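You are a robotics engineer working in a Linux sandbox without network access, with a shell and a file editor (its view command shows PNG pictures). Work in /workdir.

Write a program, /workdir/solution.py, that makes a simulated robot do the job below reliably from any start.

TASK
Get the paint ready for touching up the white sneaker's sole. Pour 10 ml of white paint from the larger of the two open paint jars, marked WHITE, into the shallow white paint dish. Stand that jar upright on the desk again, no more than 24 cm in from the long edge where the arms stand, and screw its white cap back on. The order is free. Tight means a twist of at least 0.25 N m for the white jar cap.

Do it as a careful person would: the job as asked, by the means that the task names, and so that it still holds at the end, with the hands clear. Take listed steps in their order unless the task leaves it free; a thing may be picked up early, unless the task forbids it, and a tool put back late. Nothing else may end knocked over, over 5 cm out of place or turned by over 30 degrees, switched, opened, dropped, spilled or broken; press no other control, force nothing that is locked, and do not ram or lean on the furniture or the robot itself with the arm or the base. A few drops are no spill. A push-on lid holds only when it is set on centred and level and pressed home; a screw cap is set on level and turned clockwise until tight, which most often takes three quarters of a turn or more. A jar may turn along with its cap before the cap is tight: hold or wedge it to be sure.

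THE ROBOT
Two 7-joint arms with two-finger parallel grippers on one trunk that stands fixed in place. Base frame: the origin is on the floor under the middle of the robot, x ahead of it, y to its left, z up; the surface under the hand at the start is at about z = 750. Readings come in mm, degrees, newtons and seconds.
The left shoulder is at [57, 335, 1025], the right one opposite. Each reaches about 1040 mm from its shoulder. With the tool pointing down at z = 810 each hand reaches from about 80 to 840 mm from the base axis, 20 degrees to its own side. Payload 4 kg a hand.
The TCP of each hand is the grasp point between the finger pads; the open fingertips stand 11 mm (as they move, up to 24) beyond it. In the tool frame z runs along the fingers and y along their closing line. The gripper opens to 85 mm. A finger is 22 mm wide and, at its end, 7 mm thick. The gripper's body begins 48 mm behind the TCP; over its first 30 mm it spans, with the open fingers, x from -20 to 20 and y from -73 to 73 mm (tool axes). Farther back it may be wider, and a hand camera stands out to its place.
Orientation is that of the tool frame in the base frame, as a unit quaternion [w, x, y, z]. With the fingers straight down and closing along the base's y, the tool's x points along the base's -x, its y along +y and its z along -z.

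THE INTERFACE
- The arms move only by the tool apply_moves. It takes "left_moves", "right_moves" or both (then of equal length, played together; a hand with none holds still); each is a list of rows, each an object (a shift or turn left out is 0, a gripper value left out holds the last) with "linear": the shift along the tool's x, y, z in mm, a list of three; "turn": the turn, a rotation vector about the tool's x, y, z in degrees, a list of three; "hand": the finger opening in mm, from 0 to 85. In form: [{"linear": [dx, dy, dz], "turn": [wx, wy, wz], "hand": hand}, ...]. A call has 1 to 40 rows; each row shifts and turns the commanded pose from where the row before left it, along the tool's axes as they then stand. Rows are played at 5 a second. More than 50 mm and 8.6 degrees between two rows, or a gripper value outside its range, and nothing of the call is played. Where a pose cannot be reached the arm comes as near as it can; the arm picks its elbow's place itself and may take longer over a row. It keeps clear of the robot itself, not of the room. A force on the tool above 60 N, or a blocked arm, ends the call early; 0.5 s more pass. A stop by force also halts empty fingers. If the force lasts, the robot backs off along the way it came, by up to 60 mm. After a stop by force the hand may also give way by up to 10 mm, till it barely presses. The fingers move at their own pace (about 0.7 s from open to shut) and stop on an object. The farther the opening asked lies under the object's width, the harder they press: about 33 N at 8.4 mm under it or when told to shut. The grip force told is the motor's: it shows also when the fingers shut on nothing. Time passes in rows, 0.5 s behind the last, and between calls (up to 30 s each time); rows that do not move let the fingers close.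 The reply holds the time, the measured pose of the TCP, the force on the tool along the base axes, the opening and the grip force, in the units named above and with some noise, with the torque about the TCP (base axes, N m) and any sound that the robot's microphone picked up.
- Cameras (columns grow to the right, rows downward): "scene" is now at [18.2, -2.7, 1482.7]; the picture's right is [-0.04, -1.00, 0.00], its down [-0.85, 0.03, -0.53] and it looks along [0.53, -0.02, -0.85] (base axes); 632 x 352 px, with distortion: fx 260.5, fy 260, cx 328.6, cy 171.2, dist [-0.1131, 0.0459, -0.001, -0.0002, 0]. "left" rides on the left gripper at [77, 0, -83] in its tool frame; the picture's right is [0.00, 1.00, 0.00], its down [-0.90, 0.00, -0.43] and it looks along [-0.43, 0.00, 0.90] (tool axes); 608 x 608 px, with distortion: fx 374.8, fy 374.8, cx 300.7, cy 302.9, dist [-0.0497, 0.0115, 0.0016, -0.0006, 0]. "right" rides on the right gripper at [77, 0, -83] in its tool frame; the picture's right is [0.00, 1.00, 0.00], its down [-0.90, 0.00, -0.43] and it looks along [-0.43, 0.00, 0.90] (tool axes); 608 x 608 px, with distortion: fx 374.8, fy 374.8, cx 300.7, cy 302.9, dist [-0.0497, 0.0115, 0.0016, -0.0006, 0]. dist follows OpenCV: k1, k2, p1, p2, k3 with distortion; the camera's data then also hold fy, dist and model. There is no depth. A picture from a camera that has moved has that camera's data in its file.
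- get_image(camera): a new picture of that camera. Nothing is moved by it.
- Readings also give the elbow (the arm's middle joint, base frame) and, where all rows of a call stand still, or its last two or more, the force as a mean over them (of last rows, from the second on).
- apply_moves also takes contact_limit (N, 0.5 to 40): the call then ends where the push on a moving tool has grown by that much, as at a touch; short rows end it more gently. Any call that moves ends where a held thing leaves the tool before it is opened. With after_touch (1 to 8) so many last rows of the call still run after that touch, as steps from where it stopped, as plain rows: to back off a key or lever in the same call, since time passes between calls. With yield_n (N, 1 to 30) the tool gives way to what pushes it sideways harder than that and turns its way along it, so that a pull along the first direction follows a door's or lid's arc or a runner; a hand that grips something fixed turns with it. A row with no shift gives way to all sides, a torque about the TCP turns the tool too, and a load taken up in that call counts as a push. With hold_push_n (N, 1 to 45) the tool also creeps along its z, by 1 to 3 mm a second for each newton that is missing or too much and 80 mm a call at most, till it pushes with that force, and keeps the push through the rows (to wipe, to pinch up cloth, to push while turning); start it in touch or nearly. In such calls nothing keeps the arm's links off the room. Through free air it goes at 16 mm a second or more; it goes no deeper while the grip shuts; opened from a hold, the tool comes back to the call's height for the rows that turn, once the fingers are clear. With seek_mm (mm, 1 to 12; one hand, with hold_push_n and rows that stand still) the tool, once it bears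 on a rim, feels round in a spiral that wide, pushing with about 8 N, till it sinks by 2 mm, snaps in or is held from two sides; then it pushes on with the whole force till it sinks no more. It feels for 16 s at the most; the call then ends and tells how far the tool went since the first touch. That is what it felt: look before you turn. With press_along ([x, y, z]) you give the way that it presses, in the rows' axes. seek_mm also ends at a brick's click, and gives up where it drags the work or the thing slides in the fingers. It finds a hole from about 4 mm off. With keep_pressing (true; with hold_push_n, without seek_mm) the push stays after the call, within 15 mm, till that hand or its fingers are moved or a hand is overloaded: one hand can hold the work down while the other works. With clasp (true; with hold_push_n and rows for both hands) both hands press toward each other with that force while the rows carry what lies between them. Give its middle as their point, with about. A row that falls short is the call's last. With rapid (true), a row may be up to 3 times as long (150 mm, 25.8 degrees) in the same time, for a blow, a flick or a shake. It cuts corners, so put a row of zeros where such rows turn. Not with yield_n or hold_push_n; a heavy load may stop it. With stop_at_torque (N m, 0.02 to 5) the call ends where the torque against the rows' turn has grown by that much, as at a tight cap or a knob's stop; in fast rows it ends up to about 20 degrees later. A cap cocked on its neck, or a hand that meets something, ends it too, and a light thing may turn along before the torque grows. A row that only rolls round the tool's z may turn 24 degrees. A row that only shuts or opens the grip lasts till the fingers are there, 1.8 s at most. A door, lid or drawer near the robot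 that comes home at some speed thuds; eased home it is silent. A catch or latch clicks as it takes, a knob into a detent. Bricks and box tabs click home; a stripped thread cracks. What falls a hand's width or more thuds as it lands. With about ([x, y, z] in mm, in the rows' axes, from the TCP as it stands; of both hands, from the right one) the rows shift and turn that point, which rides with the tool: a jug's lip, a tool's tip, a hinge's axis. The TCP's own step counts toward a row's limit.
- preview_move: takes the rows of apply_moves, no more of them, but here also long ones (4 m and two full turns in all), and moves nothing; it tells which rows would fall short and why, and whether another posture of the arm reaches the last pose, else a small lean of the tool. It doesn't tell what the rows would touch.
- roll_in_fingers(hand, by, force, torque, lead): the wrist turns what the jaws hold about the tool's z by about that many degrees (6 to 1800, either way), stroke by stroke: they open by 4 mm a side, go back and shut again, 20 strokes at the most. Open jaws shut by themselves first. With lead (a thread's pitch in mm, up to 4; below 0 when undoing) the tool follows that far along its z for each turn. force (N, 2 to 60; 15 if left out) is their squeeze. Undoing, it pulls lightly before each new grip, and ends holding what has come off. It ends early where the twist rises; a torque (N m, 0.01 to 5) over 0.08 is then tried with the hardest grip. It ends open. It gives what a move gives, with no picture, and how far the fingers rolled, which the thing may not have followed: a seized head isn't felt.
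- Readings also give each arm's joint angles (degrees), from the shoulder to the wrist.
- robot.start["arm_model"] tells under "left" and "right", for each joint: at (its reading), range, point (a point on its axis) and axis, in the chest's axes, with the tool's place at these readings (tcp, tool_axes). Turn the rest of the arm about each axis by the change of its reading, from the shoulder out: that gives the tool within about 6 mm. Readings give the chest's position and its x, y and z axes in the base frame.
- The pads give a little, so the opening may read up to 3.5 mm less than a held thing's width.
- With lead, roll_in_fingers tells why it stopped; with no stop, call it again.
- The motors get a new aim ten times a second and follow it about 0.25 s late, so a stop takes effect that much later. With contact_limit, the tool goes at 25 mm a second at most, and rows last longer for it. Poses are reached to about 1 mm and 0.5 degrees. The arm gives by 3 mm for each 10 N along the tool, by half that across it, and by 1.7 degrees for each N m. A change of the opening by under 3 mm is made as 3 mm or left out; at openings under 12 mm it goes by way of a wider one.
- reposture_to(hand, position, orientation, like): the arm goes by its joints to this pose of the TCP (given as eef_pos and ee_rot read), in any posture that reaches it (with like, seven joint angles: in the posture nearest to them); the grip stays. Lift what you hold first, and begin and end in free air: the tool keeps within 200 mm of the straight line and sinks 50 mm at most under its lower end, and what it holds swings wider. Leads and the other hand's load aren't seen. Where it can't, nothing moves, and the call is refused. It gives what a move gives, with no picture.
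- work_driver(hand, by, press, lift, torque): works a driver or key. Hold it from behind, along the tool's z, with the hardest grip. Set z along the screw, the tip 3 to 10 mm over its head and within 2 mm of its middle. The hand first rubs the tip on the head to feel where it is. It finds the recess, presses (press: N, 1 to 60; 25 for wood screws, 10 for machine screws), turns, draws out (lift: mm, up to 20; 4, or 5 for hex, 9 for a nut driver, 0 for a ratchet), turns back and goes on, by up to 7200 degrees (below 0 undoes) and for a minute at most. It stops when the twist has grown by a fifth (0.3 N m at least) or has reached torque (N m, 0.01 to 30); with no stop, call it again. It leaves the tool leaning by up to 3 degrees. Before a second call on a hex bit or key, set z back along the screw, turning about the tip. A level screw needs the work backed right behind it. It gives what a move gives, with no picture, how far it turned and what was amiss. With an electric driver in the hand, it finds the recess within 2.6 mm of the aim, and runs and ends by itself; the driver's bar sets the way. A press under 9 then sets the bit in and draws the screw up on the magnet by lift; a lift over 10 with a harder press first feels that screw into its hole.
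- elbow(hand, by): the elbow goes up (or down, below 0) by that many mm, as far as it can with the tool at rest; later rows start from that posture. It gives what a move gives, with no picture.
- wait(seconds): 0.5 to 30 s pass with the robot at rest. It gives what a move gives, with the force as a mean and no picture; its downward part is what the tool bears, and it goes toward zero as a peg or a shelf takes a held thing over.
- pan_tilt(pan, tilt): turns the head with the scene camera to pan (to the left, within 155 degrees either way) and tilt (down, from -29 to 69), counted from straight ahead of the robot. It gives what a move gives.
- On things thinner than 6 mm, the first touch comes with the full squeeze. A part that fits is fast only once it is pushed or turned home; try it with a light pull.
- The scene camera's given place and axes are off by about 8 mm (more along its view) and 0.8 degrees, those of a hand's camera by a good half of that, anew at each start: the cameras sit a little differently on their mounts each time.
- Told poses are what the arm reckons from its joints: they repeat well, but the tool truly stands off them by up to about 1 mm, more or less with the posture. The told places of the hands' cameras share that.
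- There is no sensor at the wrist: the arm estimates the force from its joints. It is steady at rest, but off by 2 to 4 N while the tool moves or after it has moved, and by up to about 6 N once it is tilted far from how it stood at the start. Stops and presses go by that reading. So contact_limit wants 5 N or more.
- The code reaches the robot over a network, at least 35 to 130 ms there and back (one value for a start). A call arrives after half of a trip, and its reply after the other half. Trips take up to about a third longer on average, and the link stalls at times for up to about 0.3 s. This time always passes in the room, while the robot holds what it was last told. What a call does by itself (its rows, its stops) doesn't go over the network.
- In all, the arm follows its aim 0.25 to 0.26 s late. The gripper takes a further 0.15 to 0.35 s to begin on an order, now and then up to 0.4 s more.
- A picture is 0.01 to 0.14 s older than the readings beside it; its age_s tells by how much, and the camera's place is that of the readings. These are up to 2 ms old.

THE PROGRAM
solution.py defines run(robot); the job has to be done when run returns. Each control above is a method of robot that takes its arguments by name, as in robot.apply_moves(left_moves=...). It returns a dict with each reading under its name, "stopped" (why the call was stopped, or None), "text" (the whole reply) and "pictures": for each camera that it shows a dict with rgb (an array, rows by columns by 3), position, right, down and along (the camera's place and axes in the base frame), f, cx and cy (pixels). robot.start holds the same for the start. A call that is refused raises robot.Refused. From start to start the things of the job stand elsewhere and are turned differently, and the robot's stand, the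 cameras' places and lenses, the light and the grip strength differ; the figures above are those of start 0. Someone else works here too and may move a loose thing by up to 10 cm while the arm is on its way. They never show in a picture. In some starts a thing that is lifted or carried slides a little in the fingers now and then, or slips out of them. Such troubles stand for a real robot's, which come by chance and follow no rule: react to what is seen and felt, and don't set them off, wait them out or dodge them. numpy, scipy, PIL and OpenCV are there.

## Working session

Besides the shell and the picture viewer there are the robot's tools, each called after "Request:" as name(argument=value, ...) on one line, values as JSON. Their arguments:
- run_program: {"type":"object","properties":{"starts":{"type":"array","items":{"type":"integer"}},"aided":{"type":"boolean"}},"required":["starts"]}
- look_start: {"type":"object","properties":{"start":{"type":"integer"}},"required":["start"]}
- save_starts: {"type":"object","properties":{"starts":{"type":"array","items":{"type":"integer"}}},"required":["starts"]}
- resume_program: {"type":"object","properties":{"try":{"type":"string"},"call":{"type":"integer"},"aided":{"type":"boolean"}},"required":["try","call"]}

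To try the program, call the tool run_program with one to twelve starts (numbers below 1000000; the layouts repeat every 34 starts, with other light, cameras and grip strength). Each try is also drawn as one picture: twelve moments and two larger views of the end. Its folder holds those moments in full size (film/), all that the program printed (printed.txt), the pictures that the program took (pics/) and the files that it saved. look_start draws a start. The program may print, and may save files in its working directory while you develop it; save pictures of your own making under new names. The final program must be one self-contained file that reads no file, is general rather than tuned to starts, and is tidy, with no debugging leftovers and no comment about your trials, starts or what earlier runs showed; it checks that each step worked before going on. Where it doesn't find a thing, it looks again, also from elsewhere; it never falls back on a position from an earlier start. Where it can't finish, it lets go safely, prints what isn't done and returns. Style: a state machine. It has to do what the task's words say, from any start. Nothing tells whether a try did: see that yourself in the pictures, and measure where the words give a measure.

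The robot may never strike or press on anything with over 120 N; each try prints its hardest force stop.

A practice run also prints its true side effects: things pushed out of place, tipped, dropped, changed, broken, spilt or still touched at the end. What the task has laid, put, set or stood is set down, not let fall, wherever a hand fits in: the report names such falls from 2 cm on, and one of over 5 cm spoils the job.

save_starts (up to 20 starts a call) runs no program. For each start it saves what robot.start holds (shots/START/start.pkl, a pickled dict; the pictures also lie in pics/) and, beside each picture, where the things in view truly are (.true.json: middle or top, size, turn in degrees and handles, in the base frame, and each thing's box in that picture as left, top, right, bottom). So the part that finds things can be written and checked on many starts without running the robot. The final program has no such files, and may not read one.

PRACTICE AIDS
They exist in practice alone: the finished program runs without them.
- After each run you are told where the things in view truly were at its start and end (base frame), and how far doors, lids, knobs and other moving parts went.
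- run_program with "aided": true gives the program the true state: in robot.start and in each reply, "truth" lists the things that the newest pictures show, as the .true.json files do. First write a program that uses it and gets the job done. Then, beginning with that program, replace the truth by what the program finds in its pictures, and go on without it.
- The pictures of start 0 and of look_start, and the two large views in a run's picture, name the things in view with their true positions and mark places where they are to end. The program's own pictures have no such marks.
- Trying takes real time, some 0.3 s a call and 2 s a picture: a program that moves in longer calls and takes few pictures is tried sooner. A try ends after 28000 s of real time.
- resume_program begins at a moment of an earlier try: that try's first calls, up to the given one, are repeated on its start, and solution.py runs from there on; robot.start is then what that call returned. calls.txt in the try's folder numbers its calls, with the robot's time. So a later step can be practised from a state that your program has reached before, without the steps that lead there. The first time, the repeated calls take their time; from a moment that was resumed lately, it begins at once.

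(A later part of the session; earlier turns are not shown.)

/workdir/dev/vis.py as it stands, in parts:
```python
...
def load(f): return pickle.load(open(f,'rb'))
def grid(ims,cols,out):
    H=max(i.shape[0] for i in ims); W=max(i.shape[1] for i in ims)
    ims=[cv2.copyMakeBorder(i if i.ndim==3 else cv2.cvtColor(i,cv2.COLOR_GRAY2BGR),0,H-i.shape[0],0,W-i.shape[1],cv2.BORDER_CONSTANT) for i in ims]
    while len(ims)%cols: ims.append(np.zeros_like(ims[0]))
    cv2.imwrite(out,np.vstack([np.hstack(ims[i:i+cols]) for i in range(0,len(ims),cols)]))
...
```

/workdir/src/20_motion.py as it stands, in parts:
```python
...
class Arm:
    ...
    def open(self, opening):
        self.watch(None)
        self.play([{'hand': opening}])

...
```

```bash
cd /workdir; cat src/40_job.py; cat dev/harness.py
```

```text
# ---------------------------------------------------------------- the job

class State(enum.Enum):
    CALIBRATE = enum.auto()
    FIND_SCALE = enum.auto()
    SURVEY = enum.auto()
    DISH_TO_SCALE = enum.auto()
    POUR = enum.auto()
    STAND_JAR = enum.auto()
    DISH_HOME = enum.auto()
    FETCH_CAP = enum.auto()
    CLOSE_JAR = enum.auto()
    DONE = enum.auto()


POUR_HEADING = -100.0   # from here the camera sees the display past the fingers
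REST_TILT = 22.0        # no paint runs out at this tilt of the jar
STROKE = (-62.0, -118.0)    # headings between which the right hand clears the left
VIEWPOINTS = ((0, 0, 0), (50, -60, -10), (-15, 40, -50))    # shifts of a repeated look


class Job:
    """What is known of the desk, and one method for each state."""

    def __init__(self, robot):
        self.rig = Rig(robot)
        self.right, self.left = Arm(self.rig, 'right'), Arm(self.rig, 'left')
        self.mount = np.zeros(6)    # correction of the right camera's place
        self.looks = 0              # how often something was looked for in vain
        self.plan = self.display = None
        self.tops = {}              # top centre of each kind, as last seen
        self.load = self.inside = self.pitch = None     # what the right hand holds, and how
        self.way_back = []          # poses that lead the load back to the bare desk
        self.left_way_back = []
        self.home, self.dish_turn = None, 0.0
        self.tare = self.grams = None
        self.tilt, self.cap_turn = REST_TILT + 10.0, 0.0
        self.poured = self.dish_back = self.covered = self.tight = False

    # ---- looking

    def view(self):
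        return View(self.rig.picture('right'), self.mount)

    def look_down(self, at, pitch=90.0):
        """A picture from high over the desk, from elsewhere if the last look failed."""
        pose = Pose(at + VIEWPOINTS[self.looks % len(VIEWPOINTS)], -90.0, pitch)
        self.right.travel(self.right.within_reach(pose), opening=85.0)
        return self.view()

    def scan(self):
        """(view, middle of what it covers) along the strip, and of the scale once it is known."""
        if self.display:
            platform = self.display.at + 85.0 * self.display.axes[0]
            middles = [(self.plan.edge + 140.0, y) for y in np.linspace(225.0, platform[1] + 50.0, 7)]
            middles.append((platform[0], platform[1] + 20.0))
        else:
            middles = [(360.0, y) for y in np.linspace(225.0, -375.0, 5)]
        if self.right.pose.at[1] < -200.0:
            middles.reverse()
        return [(self.look_down(np.array([x, y + 7.0, 1010.0])), (x, y)) for x, y in middles]

    def level(self, place):
        """Height of what a thing at `place` stands on."""
        if self.display:
            behind, beside = self.display.axes @ (place - self.display.at)
            if -30.0 < behind < 200.0 and abs(beside) < 85.0:
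                return SCALE
        return DESK

    def best(self, kind, scan):
        """(score, top centre, view) of the best `kind` in the pictures of a scan."""
        found = [(0.0, None, None)]
        for view, middle in scan:
            for level in {DESK, self.level(np.array([*middle, DESK]))}:
                seen = spot(view, kind, middle, (160, 105), level)
                if seen and self.level(seen[1]) == level:
                    found.append((*seen, view))
        return max(found, key=lambda each: each[0])

    def sight(self, kind, within=12):
        """Measure from close by where `kind` is, which must be near where it was seen."""
        view, top = self.view(), self.tops[kind]
        seen = spot(view, kind, top, (within, within), top[2] - kind.height)
        if not seen:
            self.looks += 1
            raise Trouble(f'the {kind.name} is not where it was seen')
        self.tops[kind] = fit_rim(view, kind, seen[1])

    def others(self, *kinds):
        return [(kind, top) for kind, top in self.tops.items() if kind not in kinds]

    # ---- taking, carrying and putting down

    def take(self, kind, pose):
        """Grip `kind` in `pose`, corrected by a close look."""
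        expected = self.tops[kind]
        self.right.travel(pose.shifted(70.0 * UP), opening=kind.opening)
        self.sight(kind)
        pose = pose.shifted(self.tops[kind] - expected)
        self.right.move(pose.shifted(45.0 * UP))
        self.right.settle(pose.shifted(45.0 * UP))
        if self.right.push(pose, step=5.0, contact_limit=8.0):
            raise Trouble(f'the fingers met something on the way to the {kind.name}')
        self.right.grasp(kind)
        self.right.watch(kind)
        self.load, self.pitch = kind, pose.pitch
        self.inside = self.right.axes.T @ (self.tops[kind] - self.right.pose.at) * (1.0, 0.0, 1.0)

    def holding(self, place, foot, heading):
        """The pose that holds the load upright over `place`, its foot at the height `foot`."""
        top = np.array([*place[:2], foot + self.load.height])
        return Pose(top, heading, self.pitch).bringing(self.inside, top)

    def lane(self, pose):
        """Poses from the low route up to `pose`, which lies over the scale."""
        gate = (self.plan.edge + 150.0, pose.at[1])
        return [self.holding(gate, DESK + LIFT, pose.heading),
                pose.shifted([self.plan.edge + 210.0 - pose.at[0], 0.0, 0.0]), pose]

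    def lift(self):
        """Lift the load, and bring it out to the strip if it stood on the scale."""
        up = self.right.pose.shifted(LIFT * UP)
        if self.level(self.tops[self.load]) == SCALE:
            self.way_back = self.lane(up)[::-1]
        self.right.move(up, step=9.0)
        self.come_back()

    def carry(self, goal):
        """Carry the load low along the strip, round the other things."""
        way = self.plan.route(self.right.pose, goal, self.load, self.others(self.load))
        self.right.move(*way, step=30.0)

    def go_in(self, poses):
        """Follow `poses` to where the load cannot simply be put down."""
        self.way_back = poses[::-1]
        self.right.move(*poses, step=25.0, turn=6.0)

    def come_back(self):
        poses, self.way_back = self.way_back, []
        if poses:
            self.right.move(*poses, step=25.0, turn=6.0)

    def put_down(self):
        """Lower the load until it stands, let go and draw the hand up."""
        kind, pose = self.load, self.right.pose
        top = pose.at + pose.axes @ self.inside
        top[2] = self.level(top) + kind.height
        self.right.watch(None)
        self.right.push(pose.bringing(self.inside, top - 2.0 * UP), step=2.5, contact_limit=6.0)
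        self.tops[kind], self.way_back = top, []
        self.let_go()

    def let_go(self):
        opening = self.load.opening if self.load else max(self.right.opening, 64.0)
        self.load = None
        self.right.open(opening)
        self.right.move(self.right.pose.shifted(70.0 * UP), step=25.0)

    def move_dish(self, place, turn=None):
        """Take the dish to `place`, keeping count of how far it has been turned."""
        take, leave = self.plan.transfer(DISH, self.tops[DISH], place, self.others(DISH), turn)
        self.take(DISH, take)
        if self.home is None:
            self.home = self.tops[DISH]
        try:
            self.lift()
            goal = self.holding(place, self.level(place) + LIFT, leave.heading)
            if self.level(place) == SCALE:
                self.carry(self.lane(goal)[0])
                self.go_in(self.lane(goal))
            else:
                self.carry(goal)
        finally:
            self.dish_turn += self.right.pose.heading - take.heading
        self.put_down()

    def recover(self):
        """Put down whatever is held, and take both hands clear."""
        def unload():
            if self.load:
                self.right.pause(3)
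                if self.right.has(self.load):
                    self.come_back()
                    self.put_down()

        def rise():
            if self.right.pose.at[2] < TRAVEL - 5.0:
                self.let_go()
                self.right.move(self.right.within_reach(self.right.pose.at_height(TRAVEL)))

        self.right.watch(None)
        for step in (self.release_jar, unload, rise):
            try:
                step()
            except Trouble as trouble:
                print(f'While getting clear: {trouble}')
        self.load, self.way_back = None, []

    # ---- states: getting to know the desk

    def calibrate(self):
        """Find the desk's edge, and the camera's true place from several looks at the cap."""
        self.mount = np.zeros(6)
        self.left.reposture(PARK, like=(-50, 16, -40, 105, 12, 66, 100))
        self.right.reposture(Pose(np.array([380.0, -250.0, 1050.0]), -90.0, 90.0),
                             like=(0, 15, -30, 95, 8, 70, -105))
        scan = self.scan()
        self.looks += 1
        _, top, view = self.best(CAP, scan)
        if top is None:
            raise Trouble('the cap was not found')
        sightings = [(view, fit_rim(view, CAP, top, np.eye(3)))]
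        for heading, ahead in ((-90.0, 45.0), (0.0, 0.0), (90.0, 45.0)):
            pose = Pose(top, heading, 90.0).bringing(np.array([ahead, 0.0, 70.0]), top)
            (self.right.move if len(sightings) > 1 else self.right.travel)(pose)
            view = self.view()
            seen = [spot(view, CAP, top, (25, 25), DESK + off) for off in range(-9, 10, 3)]
            if not any(seen):
                raise Trouble('the cap is not where it was seen')
            _, found = max(filter(None, seen), key=lambda each: each[0])
            sightings.append((view, fit_rim(view, CAP, found, np.eye(3))))
        self.mount, self.tops[CAP], worst = calibrate(sightings, DESK + CAP.height)
        edge = find_edge([View(view.picture, self.mount) for view, _ in scan])
        if worst > 1.5 or edge is None:
            raise Trouble('the pictures do not agree, or show no edge of the desk')
        self.plan, self.looks = Planner(self.right, edge), 0
        return State.FIND_SCALE

    def find_scale(self):
        """Look along the back of the strip for the scale's display."""
        for y in np.arange(-630.0, 200.0, 150.0):
            view = self.look_down(np.array([self.plan.edge + 200.0, y, 1020.0]), pitch=80.0)
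            near = np.array([self.plan.edge + 300.0, view.position[1], SCALE])
            self.display = read_display(view, near, (120, 150), range(-30, 31, 3))
            if self.display:
                self.plan.lane = self.display.at[1]
                return State.SURVEY
        self.looks += 1
        raise Trouble('the scale was not found')

    def survey(self):
        """See where everything is now, and choose what to do next."""
        scan = self.scan()
        if self.covered and not self.tight:
            self.covered = self.best(LID, scan)[0] > self.best(CAP, scan)[0]
        kinds = (LID, DISH) if self.covered else (JAR, DISH, CAP)
        found = {kind: self.best(kind, scan)[1] for kind in kinds}
        missing = [kind.name for kind, top in found.items() if top is None]
        if missing:
            self.looks += 1
            raise Trouble(f'not found: {", ".join(missing)}')
        self.tops = found
        if not self.poured:
            return State.POUR if apart(found[DISH], self.pan()) < 10.0 else State.DISH_TO_SCALE
        if not self.covered and self.room(found[JAR]) < 0.0:
            return State.STAND_JAR
        if not self.dish_back:
            return State.DISH_HOME
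        if not self.tight:
            return State.CLOSE_JAR if self.covered else State.FETCH_CAP
        within = found[LID][0] + LID.radius < self.plan.edge + STRIP
        return State.DONE if within else State.STAND_JAR

    # ---- states: measuring out the paint

    def pan(self):
        """Where the dish's top is to be on the scale: behind and beside the display."""
        return self.display.at + (82.0, 50.0) @ self.display.axes + DISH.height * UP

    def dish_to_scale(self):
        self.move_dish(self.pan())
        return State.SURVEY

    def tilted(self, tilt):
        """The pose that tilts the jar by `tilt`, its lip over the dish and its foot clear."""
        dish, ahead = self.tops[DISH], toward(POUR_HEADING)
        upright = tool_axes(POUR_HEADING, self.pitch)
        lip = self.inside - upright.T @ ((JAR.radius - 2.0) * ahead)
        foot = self.inside - upright.T @ (JAR.radius * ahead + JAR.height * UP)
        pose = Pose(dish, POUR_HEADING, self.pitch - tilt).bringing(lip, dish - 9.0 * ahead)
        return pose.at_height(dish[2] + 15.0 - (pose.axes @ foot)[2])

    def weigh(self, tilt, least, most):
        """Hold the jar at `tilt` and read the scale; ease it back if that makes no sense."""
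        for held in (tilt, tilt, max(tilt - 25.0, REST_TILT), REST_TILT, REST_TILT + 4.0):
            self.right.move(self.tilted(held), turn=5.0, still=5)
            shown = read_display(self.view(), self.display.at, (10, 14), [self.display.heading])
            if shown and least <= shown.grams <= most:
                return shown.grams
        raise Trouble('the scale shows no sensible weight')

    def dose(self):
        """Tilt the jar on, a little each time the paint stops running, until enough is out."""
        if self.tare is None:
            weights = [self.weigh(REST_TILT + more, 5, 80) for more in range(0, 10, 2)]
            self.tare = self.grams = int(np.median(weights))
        tilt = REST_TILT
        while True:
            before = self.grams
            self.grams = self.weigh(tilt, before - 1, before + 8)
            missing = self.tare + DOSE - self.grams
            if missing < 1.0:
                if tilt == REST_TILT:
                    return
                tilt = REST_TILT
                continue
            if tilt > REST_TILT and self.grams <= before:
                self.tilt += 4.0 if missing > 8.0 else 2.0 if missing > 4.0 else 1.0
            if self.tilt > 90.0:
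                raise Trouble('no more paint runs out')
            tilt = self.tilt

    def pour(self):
        self.take(JAR, self.plan.grip_for(JAR, self.tops[JAR], self.others(JAR), POUR_HEADING))
        self.lift()
        way = self.lane(self.tilted(REST_TILT).shifted(-28.0 * toward(POUR_HEADING)))
        self.carry(way[0])
        self.go_in(way)
        self.sight(DISH)
        self.way_back = self.lane(self.tilted(REST_TILT))[::-1]
        self.dose()
        self.poured = True
        self.come_back()
        return State.STAND_JAR

    # ---- states: clearing up

    def room(self, top):
        """By how much a jar at `top` has the room that both hands need to close it."""
        depth = top[0] - self.plan.edge
        dish = self.tops[DISH] if self.dish_back else self.home
        return min(depth - 45.0, 165.0 - depth, top[1] - 45.0, 250.0 - top[1],
                   apart(top, dish) - 110.0, apart(top, self.tops.get(CAP, dish)) - 80.0,
                   max(top[1] - dish[1] - 70.0, abs(top[0] - dish[0]) - 125.0))

    def stand_jar(self):
        """Stand the jar where it can be closed."""
        kind = LID if self.covered else JAR
        places = [np.array([self.plan.edge + depth, y, DESK + kind.height])
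                  for y in range(60, 240, 10) for depth in (110, 90, 130, 70, 145)]
        place = max(places, key=lambda top: min(self.room(top), 22.0))
        things = self.others(kind)
        leave = self.plan.grip_for(kind, place, things, -60.0)
        if not self.load:
            self.take(kind, self.plan.grip_for(kind, self.tops[kind], things, leave.heading))
            self.lift()
        self.carry(self.holding(place, DESK + LIFT, leave.heading))
        self.put_down()
        return State.SURVEY

    def dish_home(self):
        """Put the dish back as it stood, or as near to that as there is room."""
        def misfit(place):
            gaps = [apart(place, top) - kind.radius for kind, top in self.others(DISH)]
            return apart(place, self.home) + 5.0 * max(0.0, DISH.radius + 10.0 - min(gaps))

        places = sheet(self.home, (30, 30), 10.0).reshape(-1, 3)
        self.move_dish(min(places, key=misfit), turn=-self.dish_turn)
        self.sight(DISH, within=25)
        self.dish_back = True
        return State.SURVEY

    # ---- states: closing the jar

    def fetch_cap(self):
        """Bring the cap up beside the jar, take a close look at the jar and hold the cap over it."""
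        heading = STROKE[0]
        self.take(CAP, self.plan.grip_for(CAP, self.tops[CAP], self.others(CAP), heading))
        self.lift()
        beside = self.holding(self.tops[JAR] - 65.0 * toward(heading), DESK + LIFT, heading)
        self.carry(beside)
        self.sight(JAR)
        over = self.holding(self.tops[JAR], DESK + JAR.height + 6.0, heading)
        self.tops[LID] = self.tops[JAR] + (LID.height - JAR.height) * UP
        self.covered, self.cap_turn = True, 0.0
        self.go_in([beside, beside.at_height(over.at[2]), over])
        return State.CLOSE_JAR

    def steady_jar(self):
        """Take the jar low down with the left hand, from the side."""
        ahead = toward(PARK.heading)
        hold = Pose(self.tops[LID] - 12.0 * ahead, PARK.heading, 22.0).at_height(DESK + 22.0)
        back = hold.shifted(25.0 * UP - 70.0 * ahead)
        high = back.shifted(110.0 * UP - 40.0 * ahead)._replace(pitch=45.0)
        self.left_way_back = [back, high, PARK]
        self.left.move(high, back, opening=70.0)
        if self.left.push(hold, step=5.0, contact_limit=12.0):
            raise Trouble('the left hand met something on the way to the jar')
        self.left.settle(hold)
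        self.left.grasp(JAR)

    def release_jar(self):
        poses, self.left_way_back = self.left_way_back, []
        if poses:
            self.left.open(70.0)
            self.left.move(poses[0], step=15.0)
            self.left.move(*poses[1:])

    def seat_cap(self):
        """Lower the cap onto the neck, and feel for the neck if the cap lands on the rim."""
        seated = self.holding(self.tops[LID], DESK + LID.height - self.load.height, STROKE[0])
        self.right.watch(None)
        if self.load is CAP:
            self.right.settle(seated.at_height(self.right.pose.at[2]))
        self.right.push(seated.shifted(-3.0 * UP), step=1.5, contact_limit=5.0)
        if self.right.pose.at[2] > seated.at[2] + 3.5:
            self.right.play([{}] * 3, hold_push_n=8.0, seek_mm=4.0)
        if self.right.pose.at[2] > seated.at[2] + 3.5 or not self.right.has(CAP):
            raise Trouble('the cap does not go over the neck')
        self.load, self.way_back = None, []
        return seated.shifted((self.right.pose.at - seated.at) * (1.0, 1.0, 0.0))

    def regrip(self, pose):
        """Let go of the cap, swing round to `pose` and grip it again."""
        self.right.open(52.0)
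        over = pose.shifted(5.0 * UP)
        self.right.move(over._replace(heading=self.right.pose.heading), over, pose, step=3.0)
        self.right.settle(pose, within=0.8)
        self.right.grasp(CAP)

    def turn_cap(self, rows, **options):
        before = self.right.pose.heading
        stopped = self.right.play(rows, **options)
        self.cap_turn += before - self.right.pose.heading
        if not self.left.has(JAR):
            raise Trouble('the jar slipped in the left hand')
        return stopped

    def bears_twist(self):
        """Turn on in small steps; tell whether the cap stands well over the twist asked for."""
        while self.right.pose.heading > STROKE[1]:
            self.turn_cap([{'turn': [0.0, 0.0, 2.0]}] * 2 + [{}] * 2)
            if self.right.read('ft_torque')[2] > 0.55:
                return True
        return False

    def close_jar(self):
        """Hold the jar, seat the cap and turn it stroke by stroke until it is tight."""
        if not self.load:
            self.take(LID, grip_pose(LID, self.tops[LID], STROKE[0], 90.0))
        self.steady_jar()
        start = self.seat_cap()
        stroke = [{'turn': [0.0, 0.0, (STROKE[0] - STROKE[1]) / 8]}] * 8
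        for _ in range(10):
            if self.turn_cap(stroke, hold_push_n=5.0, stop_at_torque=0.4):
                self.regrip(start)
                if self.bears_twist():
                    break
            self.regrip(start)
        else:
            raise Trouble('the cap does not get tight')
        self.tight = True
        self.let_go()
        self.release_jar()
        return State.SURVEY

    def undone(self):
        steps = (('pouring 10 ml of paint into the dish', self.poured),
                 ('putting the dish back', self.dish_back or self.home is None),
                 ('screwing the cap on tight', self.tight),
                 ('checking that the jar stands near the edge', False))
        return [step for step, done in steps if not done]


PARK = Pose(np.array([330.0, 480.0, 1020.0]), -90.0, 90.0)     # the left hand's waiting place


def run(robot):
    job = Job(robot)
    steps = {State.CALIBRATE: job.calibrate, State.FIND_SCALE: job.find_scale,
             State.SURVEY: job.survey, State.DISH_TO_SCALE: job.dish_to_scale,
             State.POUR: job.pour, State.STAND_JAR: job.stand_jar,
             State.DISH_HOME: job.dish_home, State.FETCH_CAP: job.fetch_cap,
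             State.CLOSE_JAR: job.close_jar}
    state, visits = State.CALIBRATE, collections.Counter()
    while state is not State.DONE:
        visits[state] += 1
        if visits[state] > (40 if state is State.SURVEY else 8):
            job.recover()
            print('Not done:', '; '.join(job.undone()))
            return
        try:
            state = steps[state]()
        except Trouble as trouble:
            print(f'{state.name}: {trouble}')
            job.recover()
            if job.display:
                state = State.SURVEY
    print(f'Done: {job.grams - job.tare} g of paint are in the dish, and the jar is shut tight.')


# ---- development harness
import pickle, traceback, time as _time, builtins
_run = run
_LOG = []
def _log(*a):
    with open('log.txt', 'a') as f: f.write(' '.join(str(x) for x in a) + '\n')
def _r(x, n=1): return np.round(np.asarray(x, float), n).tolist()
class _Proxy:
    def __init__(self, robot):
        self._r, self.start, self.Refused, self.n, self.truth, self.last = robot, robot.start, robot.Refused, 0, {}, robot.start
    def __getattr__(self, name):
        def call(**a):
            r = getattr(self._r, name)(**a); self.n += 1
            for t in r.get('truth', ()): self.truth[t['name']] = t
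            if name == 'get_image':
                T = [(t['name'][-4:].strip(), t['centre'], t['tilt']) for t in r.get('truth', ()) if t['name'] in ('white paint jar', 'white paint dish', 'white jar cap')]
                _log(f'#{self.n} pic', T or '')
                return r
            self.last = r
            for side in ('right', 'left'):
                if side + '_moves' in a or a.get('hand') == side:
                    A = Rotation.from_quat(np.roll(r[side + '_ee_rot'], -1)).as_matrix(); h = np.degrees(np.arctan2(A[0, 1], -A[1, 1])); p = np.degrees(np.arctan2(-A[2, 2], A[:, 2] @ toward(h)))
                    _log(f"#{self.n} {r['time']:.1f} {side[0]} n{len(a.get(side + '_moves', []))}", _r(r[side + '_eef_pos']), round(h, 1), round(p, 1), 'w', r[side + '_gripper_width'], r[side + '_grasp_force'], 'F', r[side + '_ft_force'], 'Tz', r[side + '_ft_torque'][2], 'J', np.round(r[side + '_joint angles']).astype(int).tolist(), (r['stopped'] or '')[:110])
            return r
        return call
_P = [None]
def _wrap(cls, name, show):
    f = getattr(cls, name)
    def g(self, *a, **k):
        out = f(self, *a, **k); show(self, out, *a); return out
    setattr(cls, name, g)
_NAME = {'jar': 'white paint jar', 'dish': 'white paint dish', 'cap': 'white jar cap', 'cap on the jar': 'white jar cap'}
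def _err(kind, top):
    t = _P[0].truth.get(_NAME[kind.name])
    return ('err', _r(top[:2] - t['centre'][:2])) if t and top is not None else ''
_wrap(Job, 'best', lambda j, o, kind, scan: _log('   best', kind.name, round(float(o[0]), 2), o[1] is not None and _r(o[1]), _err(kind, o[1])))
_wrap(Job, 'sight', lambda j, o, kind: _log('   sight', kind.name, _r(j.tops[kind]), _err(kind, j.tops[kind])))
_wrap(Job, 'weigh', lambda j, o, tilt, *a: _log('   weigh', tilt, o))
_wrap(Job, 'turn_cap', lambda j, o, *a: _log('   cap_turn', round(j.cap_turn)))
_spot = spot
def spot(view, kind, centre, half, level=DESK):
    r = _spot(view, kind, centre, half, level)
    if half[0] <= 25 and abs(level - DESK) in (0, 18): _log('   spot', kind.name, round(float((_spot(view, kind._replace(score=0.05), centre, half, level) or (0,))[0]), 2))
    return r
_read = read_display
def read_display(*a):
    r = _read(*a); _log('   display', r and (_r(r.at), r.heading, int(r.grams))); return r
_cal = calibrate
def calibrate(*a):
    r = _cal(*a); _log('   mount', _r(r[0], 2), _r(r[1]), round(r[2], 2)); return r
for _s in ('calibrate', 'find_scale', 'survey', 'dish_to_scale', 'pour', 'stand_jar', 'dish_home', 'fetch_cap', 'close_jar', 'recover'):
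    def _mk(name, f):
        def g(self):
            _log('==', name, self.plan and round(self.plan.edge, 1)); return f(self)
        return g
    setattr(Job, _s, _mk(_s, getattr(Job, _s)))
def print(*a):
    _log('!!', *a); builtins.print(f"[{_P[0].last.get('time', 0):.0f}s #{_P[0].n}]", *a)
def run(robot):
    _P[0] = _Proxy(robot)
    try: _run(_P[0])
    except Exception: print(traceback.format_exc()[-700:])
```

```bash
cd /workdir; ls runs | tail -8; cat dev/vis.py; cat dev/a2.py | head -30; grep -n "best\|spot\|sight\|!!\|==" runs/013_start8/log.txt | head -80
```

```text
012_start26
012_start27
013_start0
013_start12
013_start24
013_start33
013_start7
013_start8
import pickle,glob,cv2,numpy as np
def load(f): return pickle.load(open(f,'rb'))
def grid(ims,cols,out):
    H=max(i.shape[0] for i in ims); W=max(i.shape[1] for i in ims)
    ims=[cv2.copyMakeBorder(i if i.ndim==3 else cv2.cvtColor(i,cv2.COLOR_GRAY2BGR),0,H-i.shape[0],0,W-i.shape[1],cv2.BORDER_CONSTANT) for i in ims]
    while len(ims)%cols: ims.append(np.zeros_like(ims[0]))
    cv2.imwrite(out,np.vstack([np.hstack(ims[i:i+cols]) for i in range(0,len(ims),cols)]))
def crop(rgb,cx,cy,rx,ry=None,S=2,label=None):
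    ry=ry or rx
    im=cv2.getRectSubPix(np.ascontiguousarray(rgb[:,:,::-1]),(int(2*rx),int(2*ry)),(float(cx),float(cy))); im=cv2.resize(im,None,fx=S,fy=S,interpolation=cv2.INTER_CUBIC)
    if label: cv2.putText(im,str(label),(3,16),0,0.55,(0,255,255),2)
    return im
def project(p,X):
    X=np.asarray(X,float)-p['position']; z=X@p['along']; x=X@p['right']/z; y=X@p['down']/z
    k1,k2,p1,p2,k3=p['dist']; r2=x*x+y*y; g=1+r2*(k1+r2*(k2+r2*k3))
    return np.stack([p['f']*(x*g+2*p1*x*y+p2*(r2+2*x*x))+p['cx'],p['fy']*(y*g+p1*(r2+2*y*y)+2*p2*x*y)+p['cy']],-1)
from vis import *
import json,os,sys
def truth(s):
    T={}
    for c in ['scene','left','right']:
        for t in json.load(open(f'../shots/{s}/pics/000_{c}.true.json'))['things']: T[t['name']]=t
    e=np.array(T['bare desk edge']['top'])
    return dict(jar=np.array(T['white paint jar']['centre']),dish=np.array(T['white paint dish']['centre']),cap=np.array([e[0],e[1]+205,756]),edge=e[0]-120)
def top(p,z,c,half,res):
    a=np.arange(-half,half+1e-6,res); X,Y=np.meshgrid(c[0]+a,c[1]+a,indexing='ij')
    uv=project(p,np.stack([X,Y,0*X+z],-1)).astype(np.float32)
    return cv2.remap(p['rgb'],uv[...,0],uv[...,1],cv2.INTER_LINEAR)
if __name__=='__main__':
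  rows={k:[] for k in ('jar','dish','cap')}
  for s in sorted(int(x) for x in os.listdir('../shots')):
    T=truth(s); d=load(f'../shots/{s}/start.pkl')
    for cam in ('left','right'):
        p=d['pictures'][cam]
        for k,z in (('jar',792),('dish',779),('cap',762)):
            uv=project(p,[T[k][0],T[k][1],z])
            if 40<uv[0]<568 and 35<uv[1]<350:
                im=cv2.resize(top(p,z,T[k],55,1.0)[:,:,::-1],(152,152),interpolation=cv2.INTER_CUBIC); cv2.putText(im,f'{s}{cam[0]}',(2,12),0,0.4,(0,255,255),1); rows[k].append(im)
  print({k:len(v) for k,v in rows.items()})
  grid(rows['jar'][:36]+rows['dish'][:24]+rows['cap'][:36],12,'../v/m.png')
1:== calibrate None
14:   best cap 0.93 [330.0, 130.0, 762.0] ('err', [0.0, 0.0])
17:   spot cap 0.59
20:   spot cap 0.3
23:   spot cap 0.62
25:== find_scale 202.0
29:== survey 202.0
46:   best jar 0.52 [408.0, -10.0, 792.0] ('err', [0.0, 0.0])
47:   best dish 0.76 [381.0, -353.9, 779.0] ('err', [-1.0, 2.1])
48:   best cap 0.96 [329.0, 130.0, 762.0] ('err', [-1.0, 0.0])
49:== dish_to_scale 202.0
52:   spot dish 0.79
53:   sight dish [381.2, -355.6, 779.0] ('err', [-0.8, 0.4])
65:== survey 202.0
82:   best jar 0.5 [407.0, -10.0, 792.0] ('err', [-1.0, 0.0])
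83:   best dish 0.62 [585.0, -696.8, 797.0] ('err', [-1.0, 2.2])
84:   best cap 0.96 [329.0, 130.0, 762.0] ('err', [-1.0, 0.0])
85:== pour 202.0
88:   spot jar 0.37
89:!! POUR: the jar is not where it was seen
90:== recover 202.0
94:== survey 202.0
111:   best jar 0.41 [407.0, -10.0, 792.0] ('err', [-1.0, 0.0])
112:   best dish 0.64 [586.0, -696.8, 797.0] ('err', [0.0, 2.2])
113:   best cap 0.96 [330.0, 130.0, 762.0] ('err', [0.0, 0.0])
114:== pour 202.0
117:   spot jar 0.38
118:!! POUR: the jar is not where it was seen
119:== recover 202.0
123:== survey 202.0
140:   best jar 0.0 False 
141:   best dish 0.71 [585.0, -697.8, 797.0] ('err', [-1.0, 1.2])
142:   best cap 0.95 [329.0, 129.0, 762.0] ('err', [-1.0, -1.0])
143:!! SURVEY: not found: jar
144:== recover 202.0
145:== survey 202.0
162:   best jar 0.49 [407.0, -11.0, 792.0] ('err', [-1.0, -1.0])
163:   best dish 0.71 [585.0, -696.8, 797.0] ('err', [-1.0, 2.2])
164:   best cap 0.97 [329.0, 130.0, 762.0] ('err', [-1.0, 0.0])
165:== pour 202.0
168:   spot jar 0.36
169:!! POUR: the jar is not where it was seen
170:== recover 202.0
174:== survey 202.0
191:   best jar 0.4 [408.0, -10.0, 792.0] ('err', [0.0, 0.0])
192:   best dish 0.7 [585.0, -697.8, 797.0] ('err', [-1.0, 1.2])
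193:   best cap 0.96 [329.0, 130.0, 762.0] ('err', [-1.0, 0.0])
194:== pour 202.0
197:   spot jar 0.35
198:!! POUR: the jar is not where it was seen
199:== recover 202.0
203:== survey 202.0
220:   best jar 0.0 False 
221:   best dish 0.68 [584.0, -697.8, 797.0] ('err', [-2.0, 1.2])
222:   best cap 0.96 [330.0, 129.0, 762.0] ('err', [0.0, -1.0])
223:!! SURVEY: not found: jar
224:== recover 202.0
225:== survey 202.0
242:   best jar 0.48 [408.0, -10.0, 792.0] ('err', [0.0, 0.0])
243:   best dish 0.66 [585.0, -697.8, 797.0] ('err', [-1.0, 1.2])
244:   best cap 0.96 [329.0, 130.0, 762.0] ('err', [-1.0, 0.0])
245:== pour 202.0
248:   spot jar 0.38
249:!! POUR: the jar is not where it was seen
250:== recover 202.0
254:== survey 202.0
271:   best jar 0.0 False 
272:   best dish 0.69 [585.0, -697.8, 797.0] ('err', [-1.0, 1.2])
273:   best cap 0.96 [330.0, 130.0, 762.0] ('err', [0.0, 0.0])
274:!! SURVEY: not found: jar
275:== recover 202.0
276:== survey 202.0
293:   best jar 0.42 [408.0, -8.9, 792.0] ('err', [0.0, 1.1])
294:   best dish 0.69 [585.0, -697.8, 797.0] ('err', [-1.0, 1.2])
295:   best cap 0.95 [330.0, 130.0, 762.0] ('err', [0.0, 0.0])
296:== pour 202.0
299:   spot jar 0.37
300:!! POUR: the jar is not where it was seen
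301:== recover 202.0
305:== survey 202.0
```

```bash
cd /workdir; grep -n "best\|spot\|sight\|!!\|==" runs/013_start7/log.txt | head -70; ls runs/013_start7/pics | wc -l; ls runs/013_start7
```

```text
1:== calibrate None
14:   best cap 0.97 [334.0, 128.0, 762.0] ('err', [4.0, -2.0])
17:   spot cap 0.95
20:   spot cap 0.68
23:   spot cap 0.96
25:== find_scale 201.8
29:== survey 201.8
46:   best jar 0.7 [332.8, -102.4, 792.0] ('err', [-0.2, -0.4])
47:   best dish 0.76 [258.8, -291.6, 779.0] ('err', [-0.2, -0.6])
48:   best cap 0.96 [329.8, 129.0, 762.0] ('err', [-0.2, -1.0])
49:== dish_to_scale 201.8
52:   spot dish 0.09
53:!! DISH_TO_SCALE: the dish is not where it was seen
54:== recover 201.8
55:!! While getting clear: apply_moves was refused: 85.3 is not a number from 0 to 85
56:== survey 201.8
73:   best jar 0.63 [332.8, -102.4, 792.0] ('err', [-0.2, -0.4])
74:   best dish 0.67 [321.8, -260.6, 779.0] ('err', [-0.2, -0.6])
75:   best cap 0.97 [329.8, 129.0, 762.0] ('err', [-0.2, -1.0])
76:== dish_to_scale 201.8
79:   spot dish 0.78
80:   sight dish [321.4, -261.0, 779.0] ('err', [-0.6, -1.0])
88:!! DISH_TO_SCALE: the dish slipped in the fingers
89:== recover 201.8
94:== survey 201.8
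111:   best jar 0.59 [332.8, -102.4, 792.0] ('err', [-0.2, -0.4])
112:   best dish 0.71 [340.8, -361.8, 779.0] ('err', [-0.2, 0.2])
113:   best cap 0.96 [329.8, 129.0, 762.0] ('err', [-0.2, -1.0])
114:== dish_to_scale 201.8
117:   spot dish 0.81
118:   sight dish [341.5, -362.6, 779.0] ('err', [0.5, -0.6])
124:!! DISH_TO_SCALE: the dish slipped in the fingers
125:== recover 201.8
130:!! While getting clear: apply_moves was refused: 85.3 is not a number from 0 to 85
131:== survey 201.8
148:   best jar 0.65 [332.8, -102.4, 792.0] ('err', [-0.2, -0.4])
149:   best dish 0.81 [352.8, -699.2, 779.0] ('err', [0.8, -0.2])
150:   best cap 0.96 [329.8, 129.0, 762.0] ('err', [-0.2, -1.0])
151:== dish_to_scale 201.8
154:   spot dish 0.68
155:   sight dish [352.3, -699.8, 779.0] ('err', [0.3, -0.8])
166:== survey 201.8
183:   best jar 0.61 [332.8, -102.4, 792.0] ('err', [-0.2, -0.4])
184:   best dish 0.69 [587.3, -700.2, 797.0] ('err', [0.3, -0.2])
185:   best cap 0.96 [329.8, 129.0, 762.0] ('err', [-0.2, -1.0])
186:== pour 201.8
189:   spot jar 0.46
190:   sight jar [332.6, -102.0, 792.0] ('err', [-0.4, -0.0])
198:!! POUR: the jar slipped in the fingers
199:== recover 201.8
207:== survey 201.8
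224:   best jar 0.49 [351.8, -685.2, 792.0] ('err', [-0.2, 0.8])
225:   best dish 0.71 [587.3, -699.2, 797.0] ('err', [0.3, 0.8])
226:   best cap 0.96 [329.8, 129.0, 762.0] ('err', [-0.2, -1.0])
227:== pour 201.8
230:   spot jar 0.53
231:   sight jar [352.1, -686.1, 792.0] ('err', [0.1, -0.1])
241:   spot dish 0.51
242:   sight dish [587.0, -701.2, 797.0] ('err', [0.0, -1.2])
344:!! POUR: the jar slipped in the fingers
345:== recover 201.8
353:== survey 201.8
370:   best jar 0.64 [352.8, -715.2, 792.0] ('err', [0.8, -0.2])
371:   best dish 0.59 [587.3, -700.2, 797.0] ('err', [0.3, -0.2])
372:   best cap 0.96 [329.8, 129.0, 762.0] ('err', [-0.2, -1.0])
373:== stand_jar 201.8
376:   spot jar 0.0
377:!! STAND_JAR: the jar is not where it was seen
378:== recover 201.8
382:== survey 201.8
344
calls.txt
film
film.png
log.txt
pics
printed.txt
solution.py
```

```bash
cd /workdir; sed -n 373,377p runs/013_start7/log.txt; sed -n 85,89p runs/013_start8/log.txt; ls runs/013_start7/pics | head -5; cat runs/013_start7/pics/$(ls runs/013_start7/pics | grep json | sed -n 5p); grep -B3 "spot jar" runs/013_start7/log.txt | grep "pic" | cut -c1-200; grep -B3 "spot jar" runs/013_start8/log.txt | grep "pic" | cut -c1-200
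```

```text
== stand_jar 201.8
#256 332.6 r n23 [353.6, -715.8, 847.3] -59.9 105.2 w 64.5 0.0 F [-0.3, 1.0, 0.4] Tz 0.0 J [-83, 66, -70, 76, 51, 90, -44] 
#257 pic [('jar', [352.0, -715.0, 771.0], 0), ('dish', [587.0, -700.0, 782.0], 0)]
   spot jar 0.0
!! STAND_JAR: the jar is not where it was seen
== pour 202.0
#66 96.6 r n31 [406.5, -10.2, 847.6] 135.1 105.0 w 64.5 0.0 F [0.6, 0.7, 0.2] Tz -0.08 J [14, 64, -78, 96, 72, 89, 30] 
#67 pic [('jar', [408.0, -10.0, 771.0], 0), ('dish', [586.0, -699.0, 782.0], 0), ('cap', [330.0, 130.0, 756.0], 0)]
   spot jar 0.37
!! POUR: the jar is not where it was seen
000_left.json
000_left.png
000_right.json
000_right.png
000_scene.json
{"position": [358.8, -296.1, 1092.5], "right": [-1.0, 0.0027, -0.0025], "down": [0.0013, 0.9036, 0.4284], "along": [0.0034, 0.4284, -0.9036], "f": 374.8, "cx": 300.7, "cy": 302.9, "fy": 374.8, "dist": [-0.0497, 0.0115, 0.0016, -0.0006, 0], "model": "radial", "age_s": 0.027}#140 pic [('jar', [333.0, -102.0, 771.0], 0), ('dish', [587.0, -700.0, 782.0], 0), ('cap', [330.0, 130.0, 756.0], 0)]
#172 pic [('jar', [352.0, -686.0, 771.0], 0), ('dish', [587.0, -700.0, 782.0], 0)]
#257 pic [('jar', [352.0, -715.0, 771.0], 0), ('dish', [587.0, -700.0, 782.0], 0)]
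#278 pic [('jar', [352.0, -715.0, 771.0], 0), ('dish', [587.0, -700.0, 782.0], 0)]
#299 pic [('jar', [352.0, -715.0, 771.0], 0), ('dish', [587.0, -700.0, 782.0], 0)]
#320 pic [('jar', [352.0, -715.0, 771.0], 0), ('dish', [587.0, -700.0, 782.0], 0)]
#341 pic [('jar', [352.0, -715.0, 771.0], 0), ('dish', [587.0, -700.0, 782.0], 0)]
#362 pic [('jar', [352.0, -715.0, 771.0], 0), ('dish', [587.0, -700.0, 782.0], 0)]
#383 pic [('jar', [352.0, -715.0, 771.0], 0), ('dish', [587.0, -700.0, 782.0], 0)]
#404 pic [('jar', [352.0, -715.0, 771.0], 0), ('dish', [587.0, -700.0, 782.0], 0)]
#67 pic [('jar', [408.0, -10.0, 771.0], 0), ('dish', [586.0, -699.0, 782.0], 0), ('cap', [330.0, 130.0, 756.0], 0)]
#88 pic [('jar', [408.0, -10.0, 771.0], 0), ('dish', [586.0, -699.0, 782.0], 0), ('cap', [330.0, 130.0, 756.0], 0)]
#125 pic [('jar', [408.0, -10.0, 771.0], 0), ('dish', [586.0, -699.0, 782.0], 0), ('cap', [330.0, 130.0, 756.0], 0)]
#146 pic [('jar', [408.0, -10.0, 771.0], 0), ('dish', [586.0, -699.0, 782.0], 0), ('cap', [330.0, 130.0, 756.0], 0)]
#183 pic [('jar', [408.0, -10.0, 771.0], 0), ('dish', [586.0, -699.0, 782.0], 0), ('cap', [330.0, 130.0, 756.0], 0)]
#220 pic [('jar', [408.0, -10.0, 771.0], 0), ('dish', [586.0, -699.0, 782.0], 0), ('cap', [330.0, 130.0, 756.0], 0)]
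#241 pic [('jar', [408.0, -10.0, 771.0], 0), ('dish', [586.0, -699.0, 782.0], 0), ('cap', [330.0, 130.0, 756.0], 0)]
#294 pic [('jar', [408.0, -10.0, 771.0], 0), ('dish', [586.0, -699.0, 782.0], 0), ('cap', [330.0, 130.0, 756.0], 0)]
```

```bash
cd /workdir; cat > dev/c1.py <<'E'
from vis import *
import json,sys
def pic(run,n):
    p=json.load(open(f'/workdir/runs/{run}/pics/{n:03d}_right.json'))
    for k in ('position','right','down','along'): p[k]=np.array(p[k])
    p['rgb']=cv2.imread(f'/workdir/runs/{run}/pics/{n:03d}_right.png')[:,:,::-1].copy(); return p
if __name__=='__main__':
    ims=[pic('013_start7',257)['rgb'][:,:,::-1],pic('013_start8',67)['rgb'][:,:,::-1],pic('013_start7',172)['rgb'][:,:,::-1],pic('013_start7',140)['rgb'][:,:,::-1]]
    grid(ims,2,'/workdir/v/m.png')
E
cd dev; python3 c1.py
```

```text
Traceback (most recent call last):
  File "/workdir/dev/c1.py", line 8, in <module>
    ims=[pic('013_start7',257)['rgb'][:,:,::-1],pic('013_start8',67)['rgb'][:,:,::-1],pic('013_start7',172)['rgb'][:,:,::-1],pic('013_start7',140)['rgb'][:,:,::-1]]
         ~~~^^^^^^^^^^^^^^^^^^
  File "/workdir/dev/c1.py", line 4, in pic
    p=json.load(open(f'/workdir/runs/{run}/pics/{n:03d}_right.json'))
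                ~~~~^^^^^^^^^^^^^^^^^^^^^^^^^^^^^^^^^^^^^^^^^^^^^^^^
FileNotFoundError: [Errno 2] No such file or directory: '/workdir/runs/013_start7/pics/257_right.json'
```

View /workdir/v/m.png

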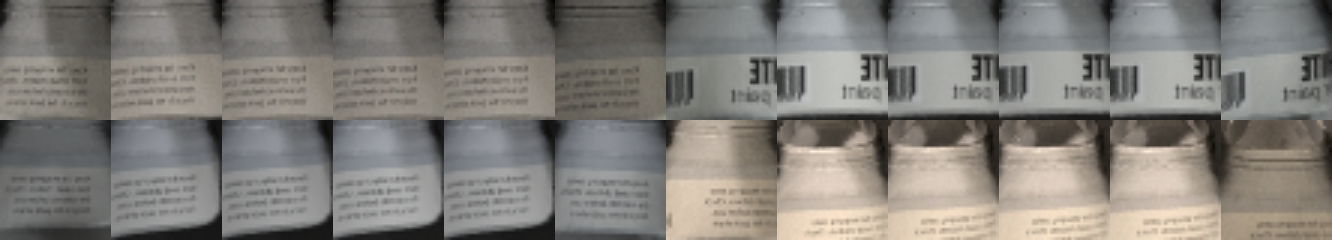

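```bash
cd /workdir; ls runs/013_start7/pics | grep png | tr '\n' ' '; echo; grep -c pic runs/013_start7/log.txt; grep -n "" runs/013_start7/calls.txt | sed -n '1,8p;255,260p' | cut -c1-200
```

```text
000_left.png 000_right.png 000_scene.png 006_right.png 008_right.png 011_right.png 013_right.png 015_right.png 018_right.png 020_right.png 023_right.png 026_right.png 028_right.png 031_right.png 033_right.png 035_right.png 038_right.png 040_right.png 042_right.png 044_right.png 047_right.png 049_right.png 052_right.png 054_right.png 056_right.png 058_right.png 061_right.png 063_right.png 065_right.png 068_right.png 085_right.png 087_right.png 089_right.png 091_right.png 094_right.png 096_right.png 098_right.png 100_right.png 103_right.png 117_right.png 119_right.png 121_right.png 123_right.png 125_right.png 128_right.png 130_right.png 132_right.png 135_right.png 149_right.png 151_right.png 153_right.png 155_right.png 157_right.png 159_right.png 162_right.png 164_right.png 166_right.png 184_right.png 187_right.png 189_right.png 191_right.png 193_right.png 195_right.png 197_right.png 199_right.png 202_right.png 211_right.png 214_right.png 216_right.png 218_right.png 220_right.png 222_right.png 224_right.png 226_right.png 229_right.png 231_right.png 233_right.png 235_right.png 237_right.png 239_right.png 241_right.png 244_right.png 246_right.png 248_right.png 250_right.png 252_right.png 254_right.png 256_right.png 258_right.png 261_right.png 263_right.png 265_right.png 276_right.png 278_right.png 280_right.png 282_right.png 284_right.png 286_right.png 288_right.png 290_right.png 293_right.png 298_right.png 300_right.png 302_right.png 304_right.png 306_right.png 308_right.png 310_right.png 312_right.png 315_right.png 320_right.png 322_right.png 324_right.png 326_right.png 328_right.png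 330_right.png 332_right.png 334_right.png 337_right.png 342_right.png 344_right.png 346_right.png 348_right.png 350_right.png 352_right.png 354_right.png 356_right.png 359_right.png 364_right.png 366_right.png 368_right.png 370_right.png 372_right.png 374_right.png 376_right.png 378_right.png 381_right.png 386_right.png 388_right.png 390_right.png 392_right.png 394_right.png 396_right.png 398_right.png 400_right.png 402_right.png 408_right.png 410_right.png 412_right.png 414_right.png 416_right.png 418_right.png 420_right.png 422_right.png 424_right.png 430_right.png 432_right.png 434_right.png 436_right.png 438_right.png 440_right.png 442_right.png 444_right.png 446_right.png 452_right.png 454_right.png 456_right.png 458_right.png 460_right.png 462_right.png 464_right.png 466_right.png 
169
1:1 5.9 s reposture_to
2:2 11.2 s reposture_to
3:3 13.2 s apply_moves
4:4 13.3 s get_image
5:5 15.4 s apply_moves
6:6 15.5 s get_image
7:7 16.9 s apply_moves
8:8 17.0 s get_image
255:255 326.1 s get_image
256:256 332.6 s apply_moves
257:257 332.7 s get_image
258:258 333.5 s apply_moves
259:259 334.7 s apply_moves
260:260 336.3 s apply_moves
```

```bash
cd /workdir; cat > dev/c1.py <<'E'
from vis import *
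import json,sys,re,os,functools
@functools.lru_cache(None)
def index(run):
    d=f'/workdir/runs/{run}'
    calls=[int(l.split()[0]) for l in open(d+'/calls.txt') if 'get_image' in l]
    fs=sorted((f for f in os.listdir(d+'/pics') if f.endswith('.png') and not f.startswith('000')),key=lambda f:int(f.split('_')[0]))
    return dict(zip(calls,[d+'/pics/'+f for f in fs]))
def pic(run,n):
    f=index(run)[n]
    p=json.load(open(f[:-3]+'json'))
    for k in ('position','right','down','along'): p[k]=np.array(p[k])
    p['rgb']=cv2.imread(f)[:,:,::-1].copy(); return p
if __name__=='__main__':
    ims=[pic('013_start7',257)['rgb'][:,:,::-1],pic('013_start8',67)['rgb'][:,:,::-1],pic('013_start7',172)['rgb'][:,:,::-1],pic('013_start7',140)['rgb'][:,:,::-1]]
    grid(ims,2,'/workdir/v/m.png')
E
cd dev; python3 c1.py
```

```text
(no output)
```

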